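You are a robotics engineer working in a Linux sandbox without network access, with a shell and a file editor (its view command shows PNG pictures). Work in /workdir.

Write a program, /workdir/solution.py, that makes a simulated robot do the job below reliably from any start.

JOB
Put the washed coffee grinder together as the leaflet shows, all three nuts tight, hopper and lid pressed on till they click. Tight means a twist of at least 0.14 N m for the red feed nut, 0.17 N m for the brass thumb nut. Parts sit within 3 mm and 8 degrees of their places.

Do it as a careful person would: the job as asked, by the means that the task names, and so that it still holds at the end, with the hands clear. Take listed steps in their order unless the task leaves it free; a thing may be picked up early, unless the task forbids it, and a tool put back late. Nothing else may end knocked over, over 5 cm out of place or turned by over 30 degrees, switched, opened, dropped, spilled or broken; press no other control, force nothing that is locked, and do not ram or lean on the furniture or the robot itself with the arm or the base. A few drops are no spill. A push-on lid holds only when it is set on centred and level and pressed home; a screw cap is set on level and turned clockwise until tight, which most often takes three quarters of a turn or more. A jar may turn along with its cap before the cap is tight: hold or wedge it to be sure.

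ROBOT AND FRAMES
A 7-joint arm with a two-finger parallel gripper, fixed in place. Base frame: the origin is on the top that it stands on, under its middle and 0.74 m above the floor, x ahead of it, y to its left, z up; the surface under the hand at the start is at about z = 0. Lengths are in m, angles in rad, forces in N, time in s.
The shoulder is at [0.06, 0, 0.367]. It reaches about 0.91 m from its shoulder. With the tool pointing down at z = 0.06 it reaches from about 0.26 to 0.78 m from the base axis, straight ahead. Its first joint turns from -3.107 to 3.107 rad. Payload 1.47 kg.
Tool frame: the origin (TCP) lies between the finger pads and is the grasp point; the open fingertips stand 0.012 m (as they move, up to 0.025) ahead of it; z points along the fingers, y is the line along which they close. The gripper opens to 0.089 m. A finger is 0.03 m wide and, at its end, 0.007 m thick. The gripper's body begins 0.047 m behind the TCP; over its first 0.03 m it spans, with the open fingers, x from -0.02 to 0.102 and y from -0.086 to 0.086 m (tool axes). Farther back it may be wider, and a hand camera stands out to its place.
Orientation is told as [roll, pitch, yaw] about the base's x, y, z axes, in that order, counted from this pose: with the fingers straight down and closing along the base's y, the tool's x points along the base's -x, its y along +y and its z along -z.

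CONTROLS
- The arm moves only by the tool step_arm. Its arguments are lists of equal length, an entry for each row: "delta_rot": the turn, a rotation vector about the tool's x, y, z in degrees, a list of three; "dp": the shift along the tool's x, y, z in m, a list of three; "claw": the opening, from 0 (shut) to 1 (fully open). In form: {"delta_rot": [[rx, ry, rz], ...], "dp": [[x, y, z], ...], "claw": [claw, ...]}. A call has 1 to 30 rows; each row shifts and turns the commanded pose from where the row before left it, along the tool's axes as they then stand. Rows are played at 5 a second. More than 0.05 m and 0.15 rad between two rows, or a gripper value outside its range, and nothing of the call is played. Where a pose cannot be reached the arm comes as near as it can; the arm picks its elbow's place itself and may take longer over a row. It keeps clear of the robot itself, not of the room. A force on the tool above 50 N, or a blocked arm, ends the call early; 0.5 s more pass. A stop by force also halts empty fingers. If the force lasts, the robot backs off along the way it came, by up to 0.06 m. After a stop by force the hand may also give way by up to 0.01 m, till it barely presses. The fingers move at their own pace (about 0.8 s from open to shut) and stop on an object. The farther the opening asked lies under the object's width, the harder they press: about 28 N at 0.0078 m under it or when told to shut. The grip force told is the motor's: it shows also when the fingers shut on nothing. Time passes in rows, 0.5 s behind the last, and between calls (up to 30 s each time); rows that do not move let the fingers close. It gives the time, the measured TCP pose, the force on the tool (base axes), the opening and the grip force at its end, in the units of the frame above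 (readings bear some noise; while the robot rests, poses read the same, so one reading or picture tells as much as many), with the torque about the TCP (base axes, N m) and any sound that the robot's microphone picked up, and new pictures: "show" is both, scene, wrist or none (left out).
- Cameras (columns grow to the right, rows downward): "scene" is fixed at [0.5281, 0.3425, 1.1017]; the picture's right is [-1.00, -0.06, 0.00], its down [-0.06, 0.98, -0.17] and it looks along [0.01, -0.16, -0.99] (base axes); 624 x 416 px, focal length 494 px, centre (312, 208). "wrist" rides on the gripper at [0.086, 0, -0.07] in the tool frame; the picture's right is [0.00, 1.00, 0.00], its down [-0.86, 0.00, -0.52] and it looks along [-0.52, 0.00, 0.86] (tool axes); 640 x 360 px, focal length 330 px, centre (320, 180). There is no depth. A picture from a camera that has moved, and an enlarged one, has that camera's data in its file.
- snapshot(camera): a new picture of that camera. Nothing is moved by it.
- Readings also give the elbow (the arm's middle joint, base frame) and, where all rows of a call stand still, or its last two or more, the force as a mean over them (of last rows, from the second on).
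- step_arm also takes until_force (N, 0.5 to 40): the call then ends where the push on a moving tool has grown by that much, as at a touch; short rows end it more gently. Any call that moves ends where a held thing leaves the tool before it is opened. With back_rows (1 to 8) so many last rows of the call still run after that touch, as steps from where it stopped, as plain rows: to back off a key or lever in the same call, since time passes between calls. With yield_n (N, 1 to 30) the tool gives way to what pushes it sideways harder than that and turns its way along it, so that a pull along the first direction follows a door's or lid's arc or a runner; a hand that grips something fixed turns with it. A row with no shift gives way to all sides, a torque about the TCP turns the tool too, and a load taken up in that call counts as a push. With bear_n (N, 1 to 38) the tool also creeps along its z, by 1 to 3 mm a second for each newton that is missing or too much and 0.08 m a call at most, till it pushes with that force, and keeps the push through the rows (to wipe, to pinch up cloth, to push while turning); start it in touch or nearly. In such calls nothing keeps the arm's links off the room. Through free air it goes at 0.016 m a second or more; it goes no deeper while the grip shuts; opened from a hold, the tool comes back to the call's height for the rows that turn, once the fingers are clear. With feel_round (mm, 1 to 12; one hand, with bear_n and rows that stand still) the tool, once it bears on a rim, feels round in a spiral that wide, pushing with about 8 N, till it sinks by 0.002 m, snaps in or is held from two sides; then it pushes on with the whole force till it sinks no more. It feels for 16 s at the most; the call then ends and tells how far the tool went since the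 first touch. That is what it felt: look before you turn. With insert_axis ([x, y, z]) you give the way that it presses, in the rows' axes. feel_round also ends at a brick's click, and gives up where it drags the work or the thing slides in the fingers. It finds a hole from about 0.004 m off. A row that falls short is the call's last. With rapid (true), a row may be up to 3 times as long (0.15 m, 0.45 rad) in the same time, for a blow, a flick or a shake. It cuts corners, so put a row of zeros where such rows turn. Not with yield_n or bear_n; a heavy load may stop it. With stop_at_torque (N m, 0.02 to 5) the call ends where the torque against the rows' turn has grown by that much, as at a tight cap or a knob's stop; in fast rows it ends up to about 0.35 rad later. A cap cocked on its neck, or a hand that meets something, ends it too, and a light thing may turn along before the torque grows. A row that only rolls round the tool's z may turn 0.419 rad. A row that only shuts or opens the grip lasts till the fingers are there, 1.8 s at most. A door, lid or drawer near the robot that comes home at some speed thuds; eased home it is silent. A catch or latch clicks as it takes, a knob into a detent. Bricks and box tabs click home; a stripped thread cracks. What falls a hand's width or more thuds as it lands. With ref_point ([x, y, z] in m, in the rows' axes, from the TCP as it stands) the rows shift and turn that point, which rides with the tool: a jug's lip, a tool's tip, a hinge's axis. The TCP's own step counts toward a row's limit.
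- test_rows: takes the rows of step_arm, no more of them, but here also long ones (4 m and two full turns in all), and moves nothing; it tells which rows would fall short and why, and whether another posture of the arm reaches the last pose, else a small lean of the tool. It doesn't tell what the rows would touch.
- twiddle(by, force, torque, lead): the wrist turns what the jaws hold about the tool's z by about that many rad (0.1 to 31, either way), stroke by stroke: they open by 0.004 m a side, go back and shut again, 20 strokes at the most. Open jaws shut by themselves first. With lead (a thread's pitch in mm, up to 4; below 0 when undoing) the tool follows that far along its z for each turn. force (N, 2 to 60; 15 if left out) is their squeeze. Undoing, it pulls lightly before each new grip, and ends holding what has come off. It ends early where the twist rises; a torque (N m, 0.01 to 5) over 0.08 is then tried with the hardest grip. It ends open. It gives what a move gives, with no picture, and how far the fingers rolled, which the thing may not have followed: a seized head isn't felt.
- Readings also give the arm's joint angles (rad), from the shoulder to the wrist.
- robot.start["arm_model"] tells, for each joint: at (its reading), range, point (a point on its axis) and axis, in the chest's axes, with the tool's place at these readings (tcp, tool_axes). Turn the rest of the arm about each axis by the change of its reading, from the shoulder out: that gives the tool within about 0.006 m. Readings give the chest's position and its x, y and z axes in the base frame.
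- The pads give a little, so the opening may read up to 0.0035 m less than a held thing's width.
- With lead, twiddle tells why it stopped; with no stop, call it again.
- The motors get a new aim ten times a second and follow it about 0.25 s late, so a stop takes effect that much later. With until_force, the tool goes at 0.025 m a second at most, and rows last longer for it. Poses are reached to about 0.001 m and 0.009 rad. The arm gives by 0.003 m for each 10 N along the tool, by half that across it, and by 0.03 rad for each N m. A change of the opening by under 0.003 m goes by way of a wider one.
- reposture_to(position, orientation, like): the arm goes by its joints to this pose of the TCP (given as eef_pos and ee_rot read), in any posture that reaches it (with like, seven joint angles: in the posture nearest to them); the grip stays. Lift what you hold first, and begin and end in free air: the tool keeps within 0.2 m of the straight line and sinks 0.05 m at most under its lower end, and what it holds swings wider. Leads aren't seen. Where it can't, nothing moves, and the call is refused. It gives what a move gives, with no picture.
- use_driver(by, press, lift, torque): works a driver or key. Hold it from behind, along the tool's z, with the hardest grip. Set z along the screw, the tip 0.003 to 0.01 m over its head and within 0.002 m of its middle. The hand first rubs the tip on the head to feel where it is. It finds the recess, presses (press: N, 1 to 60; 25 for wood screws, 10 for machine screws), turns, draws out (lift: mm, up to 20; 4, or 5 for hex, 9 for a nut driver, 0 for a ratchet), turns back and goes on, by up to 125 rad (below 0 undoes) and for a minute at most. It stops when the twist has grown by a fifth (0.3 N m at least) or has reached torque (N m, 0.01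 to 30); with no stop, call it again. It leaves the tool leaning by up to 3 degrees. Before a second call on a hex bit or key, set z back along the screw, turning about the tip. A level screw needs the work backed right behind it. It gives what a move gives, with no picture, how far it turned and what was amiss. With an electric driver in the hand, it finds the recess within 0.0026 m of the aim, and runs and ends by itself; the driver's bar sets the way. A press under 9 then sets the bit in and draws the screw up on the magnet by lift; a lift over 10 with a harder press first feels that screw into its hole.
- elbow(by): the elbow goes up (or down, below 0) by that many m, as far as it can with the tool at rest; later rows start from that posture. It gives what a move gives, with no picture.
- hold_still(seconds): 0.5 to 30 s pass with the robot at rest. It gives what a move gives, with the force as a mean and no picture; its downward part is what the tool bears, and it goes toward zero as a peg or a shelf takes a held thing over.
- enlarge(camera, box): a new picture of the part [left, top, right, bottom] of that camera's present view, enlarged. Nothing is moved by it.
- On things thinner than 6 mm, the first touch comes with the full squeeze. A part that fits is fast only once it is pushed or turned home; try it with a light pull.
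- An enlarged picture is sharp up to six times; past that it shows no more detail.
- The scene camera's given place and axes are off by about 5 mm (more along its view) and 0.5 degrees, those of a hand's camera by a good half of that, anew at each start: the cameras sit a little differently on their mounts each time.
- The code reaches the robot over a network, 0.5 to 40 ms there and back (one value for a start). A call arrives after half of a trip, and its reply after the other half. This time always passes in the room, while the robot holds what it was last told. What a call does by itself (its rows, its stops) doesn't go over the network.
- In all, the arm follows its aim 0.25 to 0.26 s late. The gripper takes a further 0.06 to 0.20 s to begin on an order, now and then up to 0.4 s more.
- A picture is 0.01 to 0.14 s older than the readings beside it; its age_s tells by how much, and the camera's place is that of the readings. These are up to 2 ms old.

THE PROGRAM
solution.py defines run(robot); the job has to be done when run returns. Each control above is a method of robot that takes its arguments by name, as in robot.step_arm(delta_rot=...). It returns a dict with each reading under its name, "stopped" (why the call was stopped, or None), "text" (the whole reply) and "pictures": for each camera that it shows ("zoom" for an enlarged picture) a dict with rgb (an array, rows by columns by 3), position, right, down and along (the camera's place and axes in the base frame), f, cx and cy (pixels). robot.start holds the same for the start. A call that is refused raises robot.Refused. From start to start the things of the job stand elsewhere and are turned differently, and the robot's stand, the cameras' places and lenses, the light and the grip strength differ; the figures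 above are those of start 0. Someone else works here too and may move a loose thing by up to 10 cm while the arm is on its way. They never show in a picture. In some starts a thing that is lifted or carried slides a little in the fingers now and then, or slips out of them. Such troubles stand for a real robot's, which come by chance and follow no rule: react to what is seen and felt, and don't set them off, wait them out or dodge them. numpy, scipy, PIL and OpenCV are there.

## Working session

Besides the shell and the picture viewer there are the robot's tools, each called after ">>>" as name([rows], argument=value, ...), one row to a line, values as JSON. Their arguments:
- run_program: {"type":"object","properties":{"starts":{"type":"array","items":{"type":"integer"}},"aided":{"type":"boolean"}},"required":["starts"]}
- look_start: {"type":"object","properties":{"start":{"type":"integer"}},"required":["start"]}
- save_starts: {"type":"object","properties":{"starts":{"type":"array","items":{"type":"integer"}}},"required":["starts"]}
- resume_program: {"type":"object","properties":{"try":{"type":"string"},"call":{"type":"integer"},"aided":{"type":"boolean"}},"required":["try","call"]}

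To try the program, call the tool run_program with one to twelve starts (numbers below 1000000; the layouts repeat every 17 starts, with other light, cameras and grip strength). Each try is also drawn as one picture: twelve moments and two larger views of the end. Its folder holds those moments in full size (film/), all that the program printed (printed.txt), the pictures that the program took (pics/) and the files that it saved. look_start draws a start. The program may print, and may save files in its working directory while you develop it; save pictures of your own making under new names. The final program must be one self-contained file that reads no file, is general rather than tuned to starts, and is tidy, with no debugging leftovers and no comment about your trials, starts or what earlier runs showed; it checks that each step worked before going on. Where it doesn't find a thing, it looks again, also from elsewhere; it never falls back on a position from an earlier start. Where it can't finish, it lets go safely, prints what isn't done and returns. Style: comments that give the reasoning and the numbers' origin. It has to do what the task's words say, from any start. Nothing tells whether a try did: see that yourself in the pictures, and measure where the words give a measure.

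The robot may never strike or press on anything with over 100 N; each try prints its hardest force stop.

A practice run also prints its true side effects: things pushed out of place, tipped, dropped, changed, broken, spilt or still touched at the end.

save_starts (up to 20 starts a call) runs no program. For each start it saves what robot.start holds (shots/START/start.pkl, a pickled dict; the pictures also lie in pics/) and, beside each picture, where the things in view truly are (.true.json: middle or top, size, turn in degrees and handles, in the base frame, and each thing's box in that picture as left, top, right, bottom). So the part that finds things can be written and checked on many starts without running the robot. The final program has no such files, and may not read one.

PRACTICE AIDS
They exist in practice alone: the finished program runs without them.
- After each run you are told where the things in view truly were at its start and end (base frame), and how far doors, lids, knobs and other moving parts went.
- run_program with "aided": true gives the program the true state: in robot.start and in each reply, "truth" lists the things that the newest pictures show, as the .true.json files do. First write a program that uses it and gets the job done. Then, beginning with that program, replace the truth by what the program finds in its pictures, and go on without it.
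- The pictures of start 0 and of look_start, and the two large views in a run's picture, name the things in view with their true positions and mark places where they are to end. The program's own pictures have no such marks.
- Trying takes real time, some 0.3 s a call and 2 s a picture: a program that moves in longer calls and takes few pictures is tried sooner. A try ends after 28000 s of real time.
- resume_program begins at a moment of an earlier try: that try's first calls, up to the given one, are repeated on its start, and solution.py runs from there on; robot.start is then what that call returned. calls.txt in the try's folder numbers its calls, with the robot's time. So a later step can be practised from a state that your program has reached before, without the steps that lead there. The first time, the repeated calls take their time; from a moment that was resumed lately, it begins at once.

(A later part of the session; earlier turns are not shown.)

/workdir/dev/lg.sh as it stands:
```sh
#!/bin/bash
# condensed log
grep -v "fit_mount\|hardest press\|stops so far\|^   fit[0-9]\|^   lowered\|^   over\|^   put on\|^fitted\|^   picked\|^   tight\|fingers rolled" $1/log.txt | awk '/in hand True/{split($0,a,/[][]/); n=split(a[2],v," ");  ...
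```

```bash
cd /workdir; cat src/d_arm.py; cat dev/dbg.py
```

```text
# -------------------------------------------------------------------- arm

SHOULDER = np.array([0.06, 0.0, 0.367])
HAND_DOWN = np.diag([1.0, -1.0, -1.0])  # fingers down, camera towards +x
ZERO_TURN = np.diag([-1.0, 1.0, -1.0])  # tool axes at roll = pitch = yaw = 0
FULL_WIDTH = 0.089
MAX_TWIST = 2.3  # the last joint ends at 3.1 rad, and the elbow's swing takes up to 0.7
ROW_SHIFT, ROW_TURN = 0.045, 0.14  # just under what a row allows


def hand(place, heading, lean=0.0):
    """A tool pose: the camera's side faces the heading, and with a lean
    above 0 the fingers point towards that side."""
    return pose(place, rot(UP * heading) @ HAND_DOWN @ rot([0, lean, 0]))


def stance(T):
    """A tool pose as the arm sees it: bearing, radius, height, the twist of
    the wrist, and the lean about the tool's x and y."""
    x, y, z = T[:3, 3]
    bearing = np.arctan2(y, x - SHOULDER[0])
    down = T[:3, :3].T @ -UP
    axis = np.cross(down, UP)
    lean = axis * np.arctan2(norm(axis), down[2]) / max(norm(axis), 1e-12)
    heading = yaw_of(T[:3, :3] @ rot(lean).T)
    return np.array([bearing, np.hypot(x - SHOULDER[0], y), z,
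                     wrap(heading - bearing), lean[0], lean[1]])


def from_stance(s):
    bearing, radius, z, twist = s[:4]
    place = (SHOULDER[0] + radius * np.cos(bearing), radius * np.sin(bearing), z)
    return hand(place, bearing + twist) @ pose(axes=rot([s[4], s[5], 0]))


def arc(A, B):
    """Rows from A to B round the shoulder, never winding the wrist past its stop."""
    a, b = stance(A), stance(B)
    d = b - a
    shift = norm([d[0] * max(a[1], b[1]), d[1], d[2]])
    turn = abs(d[0] + d[3]) + norm(d[4:])
    n = int(np.ceil(max(shift / ROW_SHIFT, turn / ROW_TURN, abs(d[3]) / 0.25, 1e-6)))
    return [from_stance(a + d * k / n) for k in range(1, n + 1)]


def straight(A, B, step=ROW_SHIFT):
    shift, turn = B[:3, 3] - A[:3, 3], rotvec(inv(A) @ B)
    n = int(np.ceil(max(norm(shift) / step, norm(turn) / ROW_TURN, 1e-6)))
    return [pose(A[:3, 3] + shift * k / n, A[:3, :3] @ rot(turn * k / n))
            for k in range(1, n + 1)]


def tip_reach(width):
    """How far the fingertips stand ahead of the TCP. They swing on 55 mm
    links, from 12 mm when open to 25 mm when nearly shut."""
    out = 0.0355 - (FULL_WIDTH - width) / 2
    return np.sqrt(0.055 ** 2 - out ** 2) - 0.030


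class Chain:
    """The arm's joints, and its links as balls."""
    # For the links after joints 2 to 6: x, y, z and radius in mm, in the base
    # frame with all joints at zero, from the arm's outline in scene pictures.
    LINKS = [[(60, 65, 470, 48), (60, 0, 550, 48)],
             [(112, 25, 660, 48), (60, 0, 600, 46)],
             [(112, -70, 660, 52), (50, -65, 690, 48), (40, -62, 735, 46), (35, 0, 810, 44)],
             [(35, 0, 850, 42), (35, -55, 910, 35), (35, -62, 1002, 36)],
             [(35, 15, 1002, 54), (-41, 0, 990, 45), (-41, 0, 1060, 42)]]

    def __init__(self, start):
        model = start["arm_model"]
        chest = pose(start["chest position"], np.array(start["chest axes"]).T)
        self.at, self.range = np.array(model["at"]), np.array(model["range"])
        self.points = apply(chest, model["point"])
        self.axes = np.array([chest[:3, :3] @ a / norm(a) for a in model["axis"]])
        self.tool = chest @ pose(model["tcp"], np.array(model["tool_axes"]).T)
        self.links = [np.c_[apply(inv(T), link[:, :3]), link[:, 3]] for T, link in zip(
            self.frames(np.zeros(7))[1:], (np.array(link) * MM for link in self.LINKS))]

    def frames(self, q):
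        """How each link has moved since the model was given."""
        frames = [np.eye(4)]
        for point, axis, angle in zip(self.points, self.axes, q - self.at):
            R = rot(axis * angle)
            frames.append(frames[-1] @ pose(point - R @ point, R))
        return np.array(frames[1:])

    def balls(self, q):
        return np.vstack([np.c_[apply(T, link[:, :3]), link[:, 3]]
                          for T, link in zip(self.frames(q)[1:], self.links)])

    def solve(self, goal, q, swings):
        """Joint angles for the pose, by the smallest steps from q, or None. The
        joints' ends are spared, and the elbow is never quite straight."""
        low, high = self.range[:, 0] + 0.05, self.range[:, 1] - 0.05
        low[3] = 0.55
        for _ in range(25):
            frames = self.frames(q)
            T, turns = frames[-1] @ self.tool, frames[:, :3, :3]
            # 0.3 m of lever weighs a turn against a shift.
            error = np.r_[goal[:3, 3] - T[:3, 3], 0.3 * rotvec(goal @ inv(T))]
            if norm(error) < 0.5 * MM:
                return q
            axes = (turns @ self.axes[..., None])[..., 0]
            points = (turns @ self.points[..., None])[..., 0] + frames[:, :3, 3]
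            J = np.vstack([np.cross(axes, T[:3, 3] - points).T, 0.3 * axes.T])
            J[:, 2] *= swings
            step = np.linalg.solve(J.T @ J + 1e-4 * np.eye(7), J.T @ error)
            q = np.clip(q + step * min(1, 0.4 / np.abs(step).max()), low, high)
        return None

    def posture(self, goal, swing=0.0):
        """Elbow-up joint angles for the pose, with the third joint at swing."""
        bearing, _, _, twist = stance(goal)[:4]
        return self.solve(goal, np.array([bearing - swing, 0.3, swing, 1.8, 0, 1, -twist]), False)

    def follow(self, path, q, swings):
        """The joint angles along the poses, or None. With the third joint free
        to swing, they are within 0.03 rad of those that the robot will take."""
        postures = []
        for T in path:
            if q is None or (q := self.solve(T, q, swings)) is None:
                return None
            postures.append(q)
        return postures


class Arm:
    """The robot's controls, in poses of the base frame."""

    def __init__(self, robot):
        self.robot, self.chain, self.heard = robot, Chain(robot.start), ""
        self.note(robot.start)
        self.aim, self.opening = self.tool, FULL_WIDTH

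    def note(self, reply):
        turn = Rotation.from_euler("xyz", reply["ee_rot"]).as_matrix()
        self.tool = pose(reply["eef_pos"], turn @ ZERO_TURN)
        self.width, self.joints = reply["width"], np.array(reply["joint angles"])
        self.force = np.array(reply.get("mean force", reply["force"]))
        self.torque = np.array(reply["wrist_torque"])
        self.stopped = reply.get("stopped") or ""
        self.heard += reply.get("heard", "")
        self.reply = reply

    def call(self, control, **arguments):
        try:
            self.note(getattr(self.robot, control)(**arguments))
        except self.robot.Refused as refusal:
            raise Trouble("the robot refused: %s" % refusal) from None
        if "left the tool" in self.stopped:
            self.aim = self.tool
            raise Slipped("it has slipped out of the fingers")

    def special(self, control, **arguments):
        """A control that moves the arm by itself, and leaves its aim where it ends."""
        self.call(control, **arguments)
        self.aim = self.tool

    def rest(self):
        self.call("hold_still", seconds=0.5)

    def can_play(self, path):
        """Asks the robot, which alone knows where it would be in its own way."""
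        every = 1 + len(path) // 30
        try:
            return "would fall short" not in self.robot.test_rows(
                **self.rows(path[::-every][::-1]))
        except self.robot.Refused:
            return False

    def rows(self, path):
        steps = [inv(A) @ B for A, B in zip([self.aim] + path, path)]
        return dict(delta_rot=[np.degrees(rotvec(S)).tolist() for S in steps],
                    dp=[S[:3, 3].tolist() for S in steps],
                    claw=[self.opening / FULL_WIDTH] * len(steps))

    def play(self, path, **options):
        """Plays the poses as rows. Tells whether the tool got to the last one."""
        for k in range(0, len(path), 30):
            part = path[k:k + 30]
            self.call("step_arm", **self.rows(part), show="none", **options)
            # The aim stays as commanded, unless the call was cut short.
            if self.stopped or not close(part[-1], self.tool, 6 * MM, 0.04):
                self.aim = self.tool
                return False
            self.aim = part[-1]
        return True

    def move(self, goal, step=ROW_SHIFT, **options):
        return self.play(straight(self.aim, goal, step), **options)

    def lower(self, z, force=5.0, step=2 * MM):
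        """Straight down to that height or to a touch; tells whether it touched."""
        goal = at_height(self.aim, z)
        touched = not self.move(goal, step, until_force=force)
        if touched and apart(goal, self.tool) < 3 * MM:
            self.aim = at_height(goal, self.tool[2, 3])  # a touch leaves the aim on its line
        return touched

    def settle(self, goal):
        """The joints stick by up to 1 mm, so aim past the goal by what is missing."""
        for _ in range(4):
            shift, turn = (goal - self.tool)[:3, 3], rotvec(goal @ inv(self.tool))
            if norm(shift[:2]) < 0.35 * MM and abs(shift[2]) < MM and norm(turn) < 0.006:
                break
            self.move(pose(self.aim[:3, 3] + 0.7 * shift, rot(0.7 * turn) @ self.aim[:3, :3]))

    def reposture(self, goal, joints):
        angles = Rotation.from_matrix(goal[:3, :3] @ ZERO_TURN).as_euler("xyz")
        self.special("reposture_to", position=goal[:3, 3].tolist(), orientation=angles.tolist(),
                     like=joints.tolist())

    def swing_elbow(self, swing):
        """Turns the third joint to that angle with the hand in its place. The
        joints move straight there, so steps of 0.35 rad keep it within 6 mm."""
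        here, now = self.aim, self.joints[2]
        for angle in np.linspace(now, swing, int(abs(swing - now) / 0.35) + 2)[1:]:
            joints = self.chain.solve(here, np.r_[self.joints[:2], angle, self.joints[3:]], False)
            if joints is not None:
                self.reposture(here, joints)

    def unwind(self, joint):
        """Rolls the hand till the last joint is back at that angle."""
        by = joint - self.joints[6]
        rows = int(abs(by) / 0.4) + 1
        self.play([self.aim @ flat(0, 0, by * k / rows) for k in range(1, rows + 1)])

    def grip(self, opening):
        self.opening = float(np.clip(opening, 0, FULL_WIDTH))
        self.play([self.aim] * 4)


# ---- dev only
import pickle,time,os,sys,builtins
_LOG=open('log.txt','w'); _T0=time.time()
def print(*a,**k): builtins.print(*a,file=_LOG,flush=True)
np.set_printoptions(precision=2,suppress=True,linewidth=200,legacy="1.25")
_fit=fit; _best=best_fit; _N=[0]; _Q=[0]
def P6(T): return '%s r%s'%(T[:3,3]*1e3,np.degrees(rotvec(T)))
def overlay(pic,shape,T,bl,name):
    im=cv2.resize(pic.rgb,None,fx=1.5,fy=1.5,interpolation=cv2.INTER_CUBIC); im=(255*(im/255.)**0.75).astype('u1')
    _,uv,_=pic.trace(T,unblocked_edges(shape,T,pic.eye,[*bl,*pic.in_front]))
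    for u in (uv+.5)*1.5-.5: cv2.circle(im,(int(u[0]*16),int(u[1]*16)),12,(0,255,0),-1,cv2.LINE_AA,4)
    cv2.imwrite(name,im[...,::-1],[1,88])
def _rep(who,shape,T,r,pictures,frame,blockers):
    _N[0]+=1; d=inv(frame if frame is not None else pose(T[:3,3])); D=d@r[0]@inv(T)@inv(d)
    print('   fit%d %s share %.2f delta %s'%(_N[0],who,r[1],P6(D)), 'tilt %.0f'%np.degrees(tilt_of(r[0])) if who=='examine' else '')
    for k,p in enumerate(pictures[-2:] if who in('examine','see_on_seat') else pictures[-1:]): overlay(p,shape,r[0],blockers,'fit%03d%s.jpg'%(_N[0],'b'*k))
def fit(shape,T,pictures,give,frame=None,blockers=(),*a,**k):
    r=_fit(shape,T,pictures,give,frame,blockers,*a,**k)
    who=sys._getframe(1).f_code.co_name
    if who not in('try_kind','find_leaflet','<genexpr>','measure','fit_mount'): _rep(who,shape,T,r,pictures,frame,blockers)
    return r
def best_fit(shape,guesses,pictures,give,**o):
    r=_best(shape,guesses,pictures,give,**o)
    if pictures and sys._getframe(1).f_code.co_name!='fit_in_hand': _rep(sys._getframe(1).f_code.co_name,shape,guesses[0],r,pictures,o.get('frame'),o.get('blockers',()))
    return r
def st(a,tag=''):
    print('  ',tag,'t%.0f'%a.reply['time_s'],'wall %.0f'%(time.time()-_T0),'#%d'%NCALL[0],'p',a.tool[:3,3]*1e3,'err',(a.tool-a.aim)[:3,3]*1e3,'w %.1f'%(a.width*1e3),'F',np.array(a.reply['force']),'tw %.1f lean %.1f q7 %.1f'%(stance(a.tool)[3],stance(a.tool)[5],a.joints[6]))
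_note=Arm.note
KNOWN={'time_s','eef_pos','ee_rot','force','wrist_torque','width','gripper_force','joint angles','elbow','chest position','chest axes','stopped','text','pictures','truth','arm_model'}
NCALL=[0]
def note(self,r):
    x={k:v for k,v in r.items() if k not in KNOWN and 'mean' not in k and 'joints allow' not in k and 'stopped in' not in k}
    if (r.get('stopped') and 'as much as was asked' not in r['stopped']) or x: print('     > t%.1f'%r['time_s'],'z %.1f'%(r['eef_pos'][2]*1e3),'w %.1f'%(r['width']*1e3),(r.get('stopped') or '').replace('the force on the tool changed by as much as was asked; the commanded pose now lies on the row\'s line, as far along as the tool got','touch'),x or '')
    return _note(self,r)
Arm.note=note
class Counted:
    def __init__(s,r): s._r=r
    def __getattr__(s,n):
        v=getattr(s._r,n)
        if n in('start','Refused'): return v
        def f(**k): NCALL[0]+=1; return v(**k)
        return f
def _wrap(cls,name,after):
    f=getattr(cls,name)
    def g(self,*a,**k):
        r=f(self,*a,**k); after(self,r,*a); return r
    setattr(cls,name,g)
def _part(j,tag):
    a=j.arm; print('   %s t%.0f'%(tag,a.reply['time_s']),P6(inv(j.base)@a.tool@j.held.pose),'F',np.array(a.reply['force']))
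_wrap(Workplace,'survey',lambda j,r:(st(j.arm,'survey'),print('   base',P6(j.base),'parts',len(j.loose))))
_wrap(Workplace,'calibrate',lambda j,r:(st(j.arm,'calibrated'),print('   base',P6(j.base),'mount',P6(inv(j.eyes.told)@j.eyes.mount),j.eyes.scene_error*1e3)))
_lih=Handling.look_in_hand
def _l(self):
    b=self.held.pose; r=_lih(self); print('   in hand',r,'moved',P6(pose((self.held.pose-b)[:3,3],(self.held.pose@inv(b))[:3,:3]))); return r
Handling.look_in_hand=_l
_wrap(Handling,'pick',lambda j,r,*a:st(j.arm,'picked '+a[0].kind.name))
_wrap(Handling,'set_down',lambda j,r,*a:st(j.arm,'set down tilt %.0f'%np.degrees(tilt_of(j.loose[-1].pose))))
_wrap(Assembly,'bring',lambda j,r,*a:_part(j,'over'))
_wrap(Assembly,'put_on',lambda j,r,*a:st(j.arm,'put on'))
_wrap(Assembly,'tighten',lambda j,r,*a:st(j.arm,'tight'))
_init=Workplace.__init__; JOB=[]
def _i(self,robot): _init(self,Counted(robot)); JOB.append(self)
Workplace.__init__=_i
_wrap(Arm,'lower',lambda a,r,*k:JOB[0].held and JOB[0].base is not None and apart(a.tool,JOB[0].base)<.12 and _part(JOB[0],'lowered'))
_rec=Assembly.recover
def _r(self,*a): st(self.arm,'recover'); return _rec(self,*a)
Assembly.recover=_r
_wrap(Assembly,'press_home',lambda j,r,*a:st(j.arm,'pressed'))
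_wrap(Workplace,'measure_base',lambda j,r,*a:print('   base now',P6(j.base)))
_wrap(Arm,'swing_elbow',lambda a,r,s:print('   swung to %.2f: %.2f room %.0f'%(s,a.joints[2],1e3*JOB[0].arm_room([a.joints])),'err',(a.tool-_AIM[0])[:3,3]*1e3))
_se=Arm.swing_elbow; _AIM=[0]
def _s(a,s): _AIM[0]=a.aim; return _se(a,s)
Arm.swing_elbow=_s
_wrap(Workplace,'calibrate',lambda j,r:print('   wall',[(round(np.degrees(yaw_of(b.frame)),1),round(b.distance(np.zeros((1,3)))[0],3)) for b in j.walls()],'leaflet %.2f'%j.leaflet_score,P6(j.leaflet)))
_ffh=Assembly.feel_for_hole
def _f(self):
    a=self.arm; tr=[]; pl=a.play
    def play(*k,**o):
        r=pl(*k,**o); T=inv(self.base)@a.tool@self.held.pose; tr.append('(%.1f,%.1f,%.1f|%.0f,%.0f,%.0f|%.2f)'%(*T[:3,3]*1e3,*(self.base[:3,:3].T@a.force),a.torque[2])); return r
    a.play=play
    try: r=_ffh(self)
    finally: del a.play
    print('   spiral',r,len(tr),' '.join(tr)); return r
Assembly.feel_for_hole=_f
_MIN=[1.0]; _n2=Arm.note
def note2(self,r):
    _n2(self,r)
    if JOB and JOB[0].leaflet is not None and len(JOB[0].table):
        room=JOB[0].arm_room([self.joints])
        if room<min(_MIN[0]-.003,.03): _MIN[0]=room; print('   ARM ROOM %.0f'%(room*1e3),'#%d'%NCALL[0],self.joints)
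Arm.note=note2
_ma=Eyes.mask_arm
def _m(self,p):
    _ma(self,p); im=p.rgb.copy(); im[p.hidden>0,1]//=2; cv2.imwrite('mask%03d.jpg'%NCALL[0],cv2.resize(im,None,fx=.4,fy=.4,interpolation=cv2.INTER_AREA)[...,::-1])
Eyes.mask_arm=_m
_ti=Workplace.take_in
def _t(self,*a,**k):
    before={id(t):t.pose for t in self.loose}; r=_ti(self,*a,**k)
    for t in self.loose:
        if id(t) in before and apart(before[id(t)],t.pose)>.015: print('   MOVED',t.kind.name,before[id(t)][:2,3]*1e3,'->',t.pose[:2,3]*1e3,'#%d'%NCALL[0])
    return r
Workplace.take_in=_t
_ph=Assembly.press_home
def _p(self):
    a=self.arm; tr=[]; pl=a.play
    def play(*k,**o):
        h=a.heard; r=pl(*k,**o); T=inv(self.base)@a.tool; tr.append('(%.1f,%.1f,%.1f|%.1f,%.1f,%.1f%s)'%(*T[:3,3]*1e3,*(self.base[:3,:3].T@a.force),' '+a.heard if a.heard!=h else '')); return r
    a.play=play
    try: _ph(self)
    finally: del a.play; print('   press',' '.join(tr[2:]))
Assembly.press_home=_p
_ho=Handling.holds
def _h(self,held):
    r=_ho(self,held)
    if not r: print('   width %.1f for %.1f'%(self.arm.width*1e3,held.grip.width*1e3))
    return r
Handling.holds=_h
```

```bash
cd /workdir; for s in 7 10 11 13; do echo "== $s"; dev/lg.sh runs/027_start$s 420 | grep -v "VARIANT\|TRUTH\|SHEAR"; done
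```

```text
== 7
   survey t4 wall 14 #11 p [369.5  -6.8 370. ] err [0. 0. 0.] w 88.8 F [-0.7  0.1  0.4] tw 0.0 lean 0.0 q7 0.0
   base [ 368.47 -340.12    0.  ] r[ -0.     0.   133.55] parts 14
   swung to 0.25: 0.19 room 206 err [ 0.22 -0.06 -0.2 ]
   calibrated t60 wall 62 #46 p [ 347.9 -339.6  165.1] err [1.05 0.72 0.1 ] w 88.8 F [ 0.   0.8 -0.5] tw 2.3 lean -0.0 q7 -2.2
   base [ 346.9  -340.35    0.  ] r[ -0.    0.  134.1] mount [-1.07  0.67  3.3 ] r[-0.03  0.07  0.12] [21.57  0.23 -0.  ]
   wall [(134.7, 0.427)] leaflet 0.78 [ 364.65 -748.84    0.  ] r[ -0.     0.   139.23]
   spiral True 29 (0.1,-0.4,104.4|4,-0,6|-0.02) (0.2,-0.3,104.4|2,-2,5|-0.01) (0.1,-0.3,104.3|4,-1,6|-0.05) (0.2,-0.4,104.3|4,-0,6|-0.02) (0.1,-0.4,104.3|3,0,5|-0.06) (0.2,-0.4,104.4|2,0,5|-0.05) (0.1,-0.3,104.4|2,-1,5|-0.02) (0.1,-0.3,104.3|3,-2,7|-0.01) (0.1,-0.3,104.3|2,-3,7|-0.01) (0.1,-0.3,104.2|2,-3,7|-0.05) (-0.1,-0.3,104.3|5,-2,9|-0.05) (-0.0,-0.3,104.3|4,-2,8|-0.05) (-0.0,-0.4,104.3|3,-0,7|-0.05) (-0.0,-0.4,
   spiral True 20 (-0.4,-0.4,102.2|-1,1,2|-0.16) (-0.4,-0.4,102.1|-3,1,2|-0.15) (-0.4,-0.4,102.0|-3,1,2|-0.11) (-0.4,-0.4,101.9|-3,0,2|-0.08) (-0.4,-0.4,101.8|-3,1,2|-0.11) (-0.4,-0.4,101.8|-4,1,1|-0.16) (-0.3,-0.4,101.7|-3,1,2|-0.14) (-0.4,-0.2,101.9|-3,-0,2|-0.14) (-0.3,-0.2,101.8|-2,-1,3|-0.08) (-0.3,-0.3,101.6|-0,-2,4|-0.11) (-0.4,-0.2,101.4|-0,-2,4|-0.17) (-0.3,-0.1,101.3|1,-0,5|-0.17) (-0.4,-0.1,101.2|1,1,5|-0.
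   spiral True 12 (-0.2,-0.1,100.9|-2,0,4|-0.21) (-0.3,-0.1,100.7|-2,-0,4|-0.21) (-0.3,-0.1,100.5|0,-0,5|-0.19) (-0.3,-0.1,100.3|0,-0,6|-0.11) (-0.3,-0.1,100.3|-1,1,5|-0.09) (-0.3,-0.1,100.2|-3,0,2|-0.21) (-0.3,-0.2,100.1|-4,1,1|-0.18) (-0.3,-0.1,100.1|-3,-0,2|-0.11) (-0.3,-0.2,99.9|-3,-1,1|-0.04) (-0.3,-0.2,99.7|-2,-1,3|-0.03) (-0.3,-0.2,99.5|1,-1,4|-0.18) (-0.3,-0.2,99.4|1,-0,4|-0.17)
   spiral True 10 (0.1,-0.1,99.4|3,-1,6|-0.16) (0.1,-0.1,99.3|3,-0,6|-0.14) (0.1,-0.2,99.1|3,-2,6|-0.14) (0.1,-0.1,98.9|3,-0,7|-0.10) (-0.1,-0.3,98.8|2,0,6|-0.08) (-0.1,-0.3,98.6|1,-0,5|-0.18) (-0.1,-0.3,98.5|1,0,5|-0.17) (-0.1,-0.1,98.4|1,-1,5|-0.07) (-0.2,-0.2,97.8|2,-1,5|-0.09) (-0.2,-0.2,97.6|-0,-2,2|-0.03)
   spiral True 9 (-0.2,-0.1,95.8|2,-2,3|-0.04) (-0.2,-0.1,95.7|-0,-2,3|-0.02) (-0.2,-0.2,95.6|2,-3,4|-0.10) (-0.3,-0.2,95.4|0,-3,3|-0.01) (0.0,-0.2,95.1|1,-1,2|-0.01) (-0.0,-0.3,94.8|-2,0,2|-0.10) (-0.1,-0.3,94.8|-1,-1,3|-0.07) (0.0,-0.2,94.7|-1,-2,3|-0.04) (-0.1,-0.2,94.6|-1,-1,2|-0.02)
   spiral True 6 (0.1,-0.2,88.9|1,-2,4|-0.06) (0.0,-0.2,88.7|-0,-2,3|-0.03) (0.0,-0.2,88.6|-1,-3,2|-0.02) (0.1,-0.2,87.8|-1,-2,2|0.02) (0.1,-0.2,87.7|-0,-1,1|0.00) (0.1,-0.2,87.6|-0,-0,1|-0.03)
   base now [ 346.59 -340.48    0.  ] r[ -0.     0.   134.05]
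   swung to 0.00: -0.01 room 172 err [-0.02 -0.23  0.02]
   swung to 0.00: -0.06 room 201 err [ 0.4   0.4  -0.19]
   spiral True 4 (-59.9,0.3,134.5|2,-2,4|0.04) (-59.9,0.2,134.4|2,-2,4|0.04) (-60.0,0.2,133.2|2,-2,3|0.01) (-60.0,0.2,132.9|1,-2,1|0.00)
   spiral True 2 (-59.7,-0.1,115.0|1,-1,3|0.01) (-59.7,-0.1,115.1|0,-1,-0|-0.01)
   base now [ 346.71 -340.54    0.  ] r[  0.     0.   134.02]
   spiral True 4 (59.9,-0.0,117.5|2,-2,5|0.01) (59.9,-0.0,117.4|2,-2,5|0.03) (60.2,-0.0,115.4|1,-3,0|-0.01) (60.2,-0.1,115.4|0,-2,0|-0.03)
   swung to 0.00: -0.00 room 281 err [ 0.   0.2 -0.2]
   base now [ 346.74 -340.66    0.  ] r[  0.     0.   133.97]
   spiral True 2 (-0.2,-0.2,125.7|1,0,-0|0.00) (-0.2,-0.3,125.3|1,-0,-0|0.00)
   base now [ 346.71 -340.68    0.  ] r[  0.     0.   133.95]
   swung to 0.50: 0.52 room 121 err [ 0.05 -0.11 -0.11]
   swung to -0.50: -0.41 room 153 err [ 0.25 -0.07  0.3 ]
   spiral True 9 (-1.6,-0.1,136.3|1,0,4|-0.01) (-1.6,-0.0,136.3|-1,-1,3|-0.03) (-1.6,-0.0,136.3|-0,-1,4|0.02) (-1.5,-0.5,136.2|0,1,4|0.03) (-1.5,-0.5,136.2|1,1,3|0.01) (-1.2,-1.1,136.1|-1,-0,4|-0.06) (-1.2,-1.1,136.1|-0,-1,3|-0.02) (0.6,-0.0,133.6|-0,-1,-0|0.09) (0.1,-0.1,133.5|1,-2,-1|0.12)
   spiral True 18 (0.1,-0.4,118.1|4,-3,6|0.01) (0.1,-0.4,118.1|2,-2,5|0.03) (0.1,0.0,118.1|2,-2,4|-0.06) (0.1,-0.1,118.1|3,-1,5|0.16) (0.1,-0.2,118.1|0,-0,4|0.13) (-0.0,-0.2,118.1|0,-0,4|-0.06) (0.1,-0.2,118.1|-0,-2,3|-0.06) (0.1,0.0,118.1|-0,-2,4|0.12) (0.1,-0.3,118.1|2,-2,4|0.23) (0.1,-0.3,118.1|2,-3,5|0.21) (-0.0,-0.0,118.1|5,-1,6|-0.07) (0.1,-0.2,118.0|6,-1,6|-0.36) (0.1,-0.3,118.0|1,-0,6|0.02) (0.1,-0.2,118.0|2,
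   base now [ 346.61 -340.71    0.  ] r[  0.     0.   134.06]
   spiral True 2 (-59.8,-0.5,132.4|-0,-0,-0|-0.01) (-59.7,-0.6,132.4|0,-0,-0|0.04)
   base now [ 346.68 -340.69    0.  ] r[  0.     0.   133.97]
   swung to 0.25: 0.23 room 218 err [-0.15 -0.27  0.01]
   spiral True 2 (59.5,0.1,132.4|0,-1,-0|0.01) (59.3,-0.9,132.2|-1,1,-1|0.00)
   base now [ 346.7  -340.84    0.  ] r[  0.     0.   133.98]
   spiral True 6 (-0.6,0.0,136.8|3,-1,4|-0.01) (-0.5,-0.3,136.6|2,-1,4|0.00) (-0.5,-0.3,136.5|3,-2,5|0.02) (-0.0,-0.7,135.8|3,-1,4|0.03) (0.3,-0.9,135.0|2,-1,3|0.02) (0.6,-0.9,133.4|3,-1,-1|-0.01)
     > t1329.8 z 191.0 w 55.4 stopped in row 5: touch {'heard': 'snap'}
   swung to 0.00: -0.49 room 226 err [ 0.45 -0.3   0.23]
   base now [ 346.67 -340.76    0.  ] r[  0.    0.  133.9]
   swung to 0.25: -0.55 room 226 err [ 0.31 -0.17  0.13]
   swung to 0.00: -0.02 room 145 err [-0.16 -0.2   0.3 ]
     > t1404.2 z 240.7 w 0.1  {'heard': 'snap'}
   pressed t1405 wall 1463 #811 p [ 348.1 -339.6  265. ] err [ 0.61  0.85 -0.32] w 0.1 F [-0.4 -2.   0.4] tw -0.0 lean 0.0 q7 0.0
   press (0.5,1.2,247.5|0.3,0.4,-0.1) (0.2,-0.2,246.2|-0.1,-0.2,0.3) (0.2,-0.3,240.9|-0.1,-1.0,0.5) (1.6,-0.5,240.7|0.0,0.2,0.0 snap) (-0.2,-1.8,265.0|-1.2,1.7,0.4)
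     > t1448.0 z 229.3 w 18.2  {'heard': 'pop'}
     > t1468.7 z 180.1 w 55.3  {'heard': 'snap, pop'}
     > t1489.7 z 199.4 w 55.1  {'heard': 'pop'}
     > t1492.7 z 180.7 w 55.1 stopped in row 12: touch {'heard': 'snap'}
the grinder is assembled
== 10
   survey t12 wall 19 #13 p [371.6  77.7 208.5] err [-0.2  0.  -0.2] w 88.7 F [ 0.   0.1 -0.1] tw -0.0 lean 0.3 q7 -0.0
   base [ 333.1  -267.59   -0.  ] r[  -0.      0.   -114.55] parts 14
   swung to 0.25: 0.20 room 204 err [ 0.18 -0.28  0.59]
   calibrated t62 wall 65 #48 p [ 334.6 -260.7  164.9] err [-0.1   0.05 -0.1 ] w 88.7 F [0.7 0.4 0.5] tw 2.3 lean 0.0 q7 -2.3
   base [ 334.63 -260.77    0.  ] r[   0.     -0.   -114.52] mount [-1.05 -1.04  1.73] r[-0.12  0.03  0.26] [-1.53 -6.83 -0.  ]
   wall [(135.3, 0.337)] leaflet 0.82 [ 355.72 -620.83    0.  ] r[ -0.     0.   138.63]
   set down tilt 0 t97 wall 99 #69 p [411.1 -10.2 138.4] err [-0.9  0.5 -0.7] w 39.2 F [-0.9  0.  -0.1] tw 1.5 lean -0.2 q7 -1.1
   swung to 0.25: 0.26 room 274 err [0.01 0.13 0.22]
   swung to 0.25: 0.22 room 221 err [0.04 0.54 0.47]
   swung to -0.50: -0.45 room 175 err [-0.01 -0.41 -0.3 ]
   set down tilt 0 t576 wall 534 #339 p [ 586.6 -306.6  131.9] err [-0.91  0.87 -0.4 ] w 57.1 F [-0.2 -0.1 -0.2] tw 0.8 lean 0.7 q7 -2.1
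   swung to 0.00: -0.01 room 243 err [-0.02 -0.04  0.08]
   spiral True 2 (59.9,0.4,132.2|-0,-1,2|0.05) (59.9,0.4,132.3|-0,-0,-1|-0.01)
   swung to 0.25: 0.23 room 280 err [-0.06  0.21  0.32]
   base now [ 334.79 -260.98    0.  ] r[   0.     -0.   -114.45]
     > t1134.4 z 189.7 w 55.5 stopped in row 8: touch {'heard': 'snap'}
     > t1191.7 z 239.6 w 0.0  {'heard': 'snap'}
     > t1193.6 z 260.3 w 0.0  {'heard': 'pop'}
   pressed t1194 wall 1242 #609 p [ 331.5 -259.1  260.3] err [-1.96  1.72 -5.02] w 0.0 F [-0.1  0.2 -0.4] tw 0.0 lean -0.0 q7 0.0
   press (-0.1,1.5,246.6|-1.1,-1.0,0.2) (-0.5,0.3,247.2|0.7,0.6,-0.2) (0.3,-0.1,246.5|0.5,-0.8,0.2) (0.0,-0.2,240.7|0.5,0.0,0.1) (0.0,-0.2,240.7|0.3,0.2,1.1) (0.0,0.0,240.6|-0.1,-0.3,2.8) (0.3,-0.1,240.5|-0.9,0.3,3.6) (0.3,-0.1,240.5|-0.3,0.2,3.9) (0.1,-0.2,240.5|0.1,-0.4,5.9) (0.1,-0.0,240.4|-0.2,-0.4,7.8) (0.1,-0.0,240.4|-0.3,-0.8,8.3) (0.0,-0.2,240.4|0.1,0.4,8.7) (-0.0,-0.3,240.4|0.2,0.4,8.7) (0.4,-0.6,239.6|-0.9,
     > t1286.5 z 178.6 w 56.1 stopped in row 3: touch {'heard': 'snap'}
     > t1304.8 z 199.7 w 57.0  {'heard': 'pop, pop'}
     > t1307.5 z 180.2 w 57.0 stopped in row 11: touch {'heard': 'snap'}
     > t1309.0 z 181.3 w 62.3  {'heard': 'snap'}
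the grinder is assembled
== 11
   survey t4 wall 16 #10 p [ 322.4 -166.1  370.1] err [0. 0. 0.] w 88.8 F [-0.2  1.1  0.3] tw 0.0 lean 0.0 q7 0.0
   base [ 435.07 -318.27   -0.  ] r[ -0.     0.   151.19] parts 14
   calibrated t56 wall 63 #43 p [ 429.1 -308.   164.8] err [ 0.2 -0.2  0.4] w 88.8 F [-0.1  0.  -0.4] tw 2.3 lean -0.0 q7 -2.2
   base [ 429.99 -308.52   -0.  ] r[  0.     0.   150.44] mount [ 2.22  3.2  -1.37] r[ 0.04 -0.48  0.47] [ 5.08 -9.75  0.  ]
   wall [(135.5, 0.288)] leaflet 0.70 [ 456.58 -660.     -0.  ] r[ -0.    -0.   135.77]
   swung to 0.00: 0.00 room 199 err [ 0.1 -0.3  0. ]
   set down tilt 0 t144 wall 155 #104 p [541.3 -75.  130.4] err [-0.4 -1.4 -0.6] w 33.1 F [0.6 0.1 0. ] tw 0.0 lean 0.7 q7 0.5
   swung to 0.00: -0.00 room 147 err [ 0.   0.1 -0.3]
   width 9.2 for 21.5
   width 9.2 for 21.5
red feed nut: the fingers did not close on it
   recover t243 wall 251 #187 p [ 526.9 -438.3  120.8] err [ 2.68 -0.99 -0.17] w 33.0 F [-1.  -0.2 -0.4] tw -0.0 lean 0.0 q7 -0.1
   ARM ROOM 24 #198 [-1.51  1.    0.74  1.43 -0.39  0.92 -1.41]
   swung to 0.75: 0.74 room 24 err [-0.09  0.38 -0.13]
   swung to -0.75: -0.74 room 159 err [ 0.11 -0.19  0.27]
   swung to 0.25: 0.17 room 210 err [-0.73 -0.02  0.2 ]
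     > t556.4 z 121.6 w 45.9 stopped in row 6: the held thing left the tool; the commanded pose is now the measured one 
burr carrier: it has slipped out of the fingers
   recover t556 wall 516 #327 p [ 687.1 -414.   121.6] err [0. 0. 0.] w 45.9 F [ 0.2 -0.2 -0.1] tw -0.8 lean 0.5 q7 1.0
     > t557.1 z 121.5 w 45.9 stopped in row 1: the held thing left the tool; the commanded pose is now the measured one 
   spiral True 2 (-0.1,0.2,104.7|-3,1,-1|0.16) (-0.1,0.2,104.7|-3,2,-0|0.12)
   base now [ 430.2  -308.15    0.  ] r[  0.     0.   150.36]
   in hand True moved [-0.26  0.02  3.5 ] r[-0.02  0.34 -0.21]
   swung to 0.00: -0.12 room 204 err [ 0.1   0.2  -0.05]
     > t1179.8 z 189.5 w 55.7 stopped in row 8: touch {'heard': 'snap'}
     > t1241.5 z 239.5 w 0.1  {'heard': 'snap'}
   pressed t1244 wall 1311 #664 p [ 427.6 -306.3  258.7] err [0. 0. 0.] w 0.1 F [-0.1  0.1  0.6] tw 0.0 lean -0.0 q7 -0.0
   press (-0.8,0.2,246.6|-0.8,-0.9,0.8) (0.1,0.1,245.5|0.5,0.5,-0.4) (0.1,0.0,246.5|-0.1,0.6,0.3) (0.3,-0.3,240.8|-0.4,-0.0,0.7) (0.8,-0.5,240.7|-0.9,0.2,1.7) (0.8,-0.5,240.7|-1.1,0.4,2.8) (0.5,-0.6,240.6|-0.2,-0.1,5.1) (0.5,-0.6,240.6|-0.0,-0.3,5.0) (0.3,-0.5,240.6|0.9,-0.2,6.8) (0.5,-0.2,240.6|-0.9,-1.0,6.0) (0.5,-0.3,240.5|0.2,0.2,7.5) (0.7,-0.5,240.5|-0.8,0.6,8.4) (0.8,-0.5,240.5|-0.4,0.2,8.7) (0.8,-0.5,240.5|-0.
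     > t1280.6 z 249.0 w 18.6  {'heard': 'pop'}
     > t1285.1 z 230.3 w 23.9  {'heard': 'snap'}
     > t1325.7 z 180.6 w 56.2  {'heard': 'pop'}
     > t1343.8 z 199.1 w 55.0  {'heard': 'pop'}
     > t1346.9 z 179.4 w 55.0 stopped in row 13: touch {'heard': 'snap'}
the grinder is assembled
== 13
   survey t4 wall 16 #12 p [ 127.6 -302.6  369.9] err [0. 0. 0.] w 88.8 F [-0.6  0.1 -0.5] tw 0.0 lean 0.0 q7 0.0
   base [ 440.85 -160.95    0.  ] r[  0.     0.   -28.38] parts 14
   calibrated t55 wall 64 #45 p [ 450.6 -166.6  165.8] err [0.04 1.08 0.8 ] w 88.8 F [-0.7  0.4  0.4] tw 2.3 lean -0.0 q7 -2.2
   base [ 450.58 -167.62   -0.  ] r[  0.    -0.   -28.32] mount [2.96 0.94 0.05] r[ 0.11 -0.37  0.35] [-9.73  6.67  0.  ]
   wall [(134.9, 0.286)] leaflet 0.74 [ 466.33 -641.32   -0.  ] r[  0.    -0.   141.04]
   spiral True 2 (0.7,-66.0,52.4|-0,0,-0|0.03) (0.7,-66.0,52.5|0,0,0|0.01)
   swung to -0.25: -0.23 room 151 err [-0.32  0.16 -0.  ]
   base now [ 450.62 -167.51   -0.  ] r[  0.    -0.   -28.32]
   spiral True 2 (-0.1,-0.3,102.7|-2,0,3|0.00) (-0.1,-0.3,102.5|-1,2,1|0.04)
   spiral True 4 (-0.1,-0.3,99.7|-4,0,4|0.03) (-0.3,-0.0,99.4|-2,0,4|0.03) (-0.1,-0.1,97.4|-1,2,2|0.02) (-0.1,-0.1,97.3|-0,2,1|-0.02)
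   base now [ 450.78 -167.52   -0.  ] r[  0.    -0.   -28.31]
   swung to -0.25: -0.28 room 97 err [-0.25  0.22  0.04]
   ARM ROOM 30 #200 [-0.47  0.86  0.04  1.79  1.54  0.52 -2.33]
   set down tilt 0 t260 wall 269 #202 p [ 631.4 -199.4  123.3] err [-3.1 -0.8 -1.7] w 33.6 F [-0.6  0.   0.2] tw 0.8 lean 0.7 q7 -2.1
   swung to 0.00: 0.01 room 177 err [-0.45 -0.69  0.23]
   swung to 0.00: -0.10 room 201 err [-0.1  -0.2  -0.42]
   spiral True 3 (60.1,0.4,117.5|-2,-2,4|-0.01) (59.9,0.5,115.6|0,-1,-0|0.01) (59.9,0.5,115.6|-0,-2,0|0.01)
   base now [ 450.7  -167.51   -0.  ] r[  0.    -0.   -28.32]
   spiral False 61 (-0.2,-0.9,85.3|-1,1,5|0.01) (-0.2,-0.9,85.3|-1,2,5|0.02) (-0.2,-0.9,85.3|-1,2,5|-0.04) (0.2,-0.6,85.3|-2,0,5|0.09) (0.2,-0.6,85.3|-1,0,5|0.06) (0.1,-0.5,85.3|0,0,4|-0.08) (0.1,-0.6,85.3|0,1,4|-0.03) (0.0,-0.9,85.3|0,1,4|0.05) (-0.1,-0.4,85.3|1,1,4|0.33) (-0.0,-0.7,85.3|-1,3,5|0.06) (0.1,-0.9,85.3|-1,3,5|-0.30) (0.1,-0.8,85.3|-1,2,5|-0.26) (0.1,-0.8,85.3|-1,2,5|-0.23) (0.2,-0.7,85.3|-1,1,3|0.06) (0
   base now [ 451.02 -167.54   -0.  ] r[  0.    -0.   -28.27]
   swung to -0.50: -0.50 room 123 err [-0.04 -0.21  0.1 ]
   set down tilt 0 t715 wall 733 #464 p [ 572.9 -320.8  130.1] err [-2.8 -3.3 -1. ] w 56.7 F [-0.4  0.3  0. ] tw 0.8 lean 0.7 q7 -2.1
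   swung to 0.00: -0.01 room 186 err [ 0.17 -0.08 -0.12]
   spiral True 8 (0.3,1.1,136.1|-1,-0,4|0.02) (0.3,1.0,136.1|-1,-0,4|0.03) (0.3,1.0,136.1|-3,-0,7|0.01) (0.4,0.8,135.8|-2,-2,4|0.16) (0.2,0.8,135.8|-1,-4,4|0.16) (0.3,0.6,135.5|-1,-2,6|-0.17) (-0.3,0.5,133.2|-1,-3,3|-0.17) (-1.3,0.2,132.9|-0,-0,1|-0.05)
throat plate: it sits 2 mm too high
   recover t800 wall 814 #540 p [ 449.7 -166.4  188.6] err [-2.38  0.4   1.3 ] w 48.5 F [-0.6 -0.5 -0.8] tw -0.3 lean -0.0 q7 0.3
   in hand True moved [0.25 0.22 1.73] r[-0.24 -0.35  0.12]
   set down tilt 0 t835 wall 844 #557 p [ 538.2 -379.9  122.7] err [-1.7  0.3 -0.6] w 54.3 F [-1.  -0.2  0.1] tw 0.0 lean -0.0 q7 -0.1
   spiral True 2 (0.2,-1.3,134.1|-2,1,3|0.00) (0.2,-0.8,133.4|-2,1,0|0.09)
   spiral True 13 (0.1,-0.6,118.5|-2,-0,5|0.03) (0.1,-0.6,118.5|-2,-0,5|0.04) (0.2,-0.7,118.5|-4,-0,6|-0.17) (0.1,-0.6,118.5|-5,-0,6|0.16) (0.1,-0.6,118.5|-3,-0,7|0.15) (0.1,-0.5,118.5|-4,-2,8|-0.14) (0.1,-0.1,118.5|0,-0,4|-0.04) (0.0,-0.6,118.5|1,0,5|0.06) (0.1,-0.6,117.9|-1,1,3|0.07) (0.1,-0.6,117.8|-3,1,4|0.04) (-0.0,-0.8,117.6|-3,-0,5|-0.09) (-0.1,-0.1,116.5|-1,1,2|-0.29) (-0.1,-0.2,116.5|-1,0,3|-0.26)
   base now [ 450.72 -167.52   -0.  ] r[  0.   -0.  -28.3]
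   spiral True 8 (-59.2,0.0,135.0|-2,-1,5|-0.02) (-59.3,-0.0,134.9|-2,-1,5|0.01) (-59.3,-0.2,134.8|-4,-1,6|0.01) (-59.3,-0.2,134.7|-4,-3,7|0.00) (-59.3,-0.1,134.7|-3,-5,6|0.02) (-59.5,-0.1,134.7|-1,-4,4|0.01) (-60.6,0.0,132.7|-1,-1,3|0.00) (-60.8,0.0,132.3|2,-1,-0|-0.01)
   base now [ 450.63 -167.42   -0.  ] r[  0.    -0.   -28.36]
     > t1397.4 z 192.8 w 55.1 stopped in row 8: touch {'heard': 'snap'}
     > t1441.3 z 240.7 w 0.0 stopped in row 12: touch {'heard': 'snap'}
   pressed t1442 wall 1564 #831 p [ 449.1 -167.9  264.4] err [-1.53 -0.48 -0.68] w 0.0 F [0.4 1.  0.6] tw 0.0 lean 0.0 q7 0.0
   press (-0.1,0.2,246.1|-0.3,0.8,-0.1) (-0.8,-0.7,240.7|-0.0,-0.8,0.1 snap) (-1.1,-1.1,264.4|-0.1,1.1,0.6)
     > t1453.0 z 241.2 w 0.0  {'heard': 'pop'}
     > t1498.4 z 179.6 w 55.7  {'heard': 'snap'}
     > t1500.0 z 199.4 w 55.7  {'heard': 'pop'}
     > t1502.9 z 179.4 w 55.7 stopped in row 12: touch {'heard': 'snap'}
     > t1504.5 z 179.4 w 62.3  {'heard': 'pop'}
the grinder is assembled
```

```bash
cd /workdir; grep -h "^   press (" runs/027_start10/log.txt | cut -c330-; echo; grep -h "^   press (" runs/027_start11/log.txt | cut -c330-; echo; for s in 29 1 2 3; do grep -h "^   press (\|heard" runs/026_start$s/log.txt | head -4 | rev | cut -c1-330 | rev; echo; done
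```

```text
,-0.8,8.3) (0.0,-0.2,240.4|0.1,0.4,8.7) (-0.0,-0.3,240.4|0.2,0.4,8.7) (0.4,-0.6,239.6|-0.9,-0.4,9.9 snap) (-0.4,-3.8,260.3|-0.1,-0.2,-0.4 snappop)

.2,0.2,7.5) (0.7,-0.5,240.5|-0.8,0.6,8.4) (0.8,-0.5,240.5|-0.4,0.2,8.7) (0.8,-0.5,240.5|-0.4,0.8,10.4) (0.6,-0.6,240.4|0.8,0.2,11.7) (0.5,-0.7,240.4|0.6,0.2,11.6) (0.8,-0.6,239.5|-1.3,-0.4,11.4 snap) (3.2,-0.3,258.7|0.1,-0.0,0.6)




bash: rev: command not found
bash: rev: command not found
bash: rev: command not found
bash: rev: command not found
bash: rev: command not found
bash: rev: command not found
bash: rev: command not found
bash: rev: command not found
```

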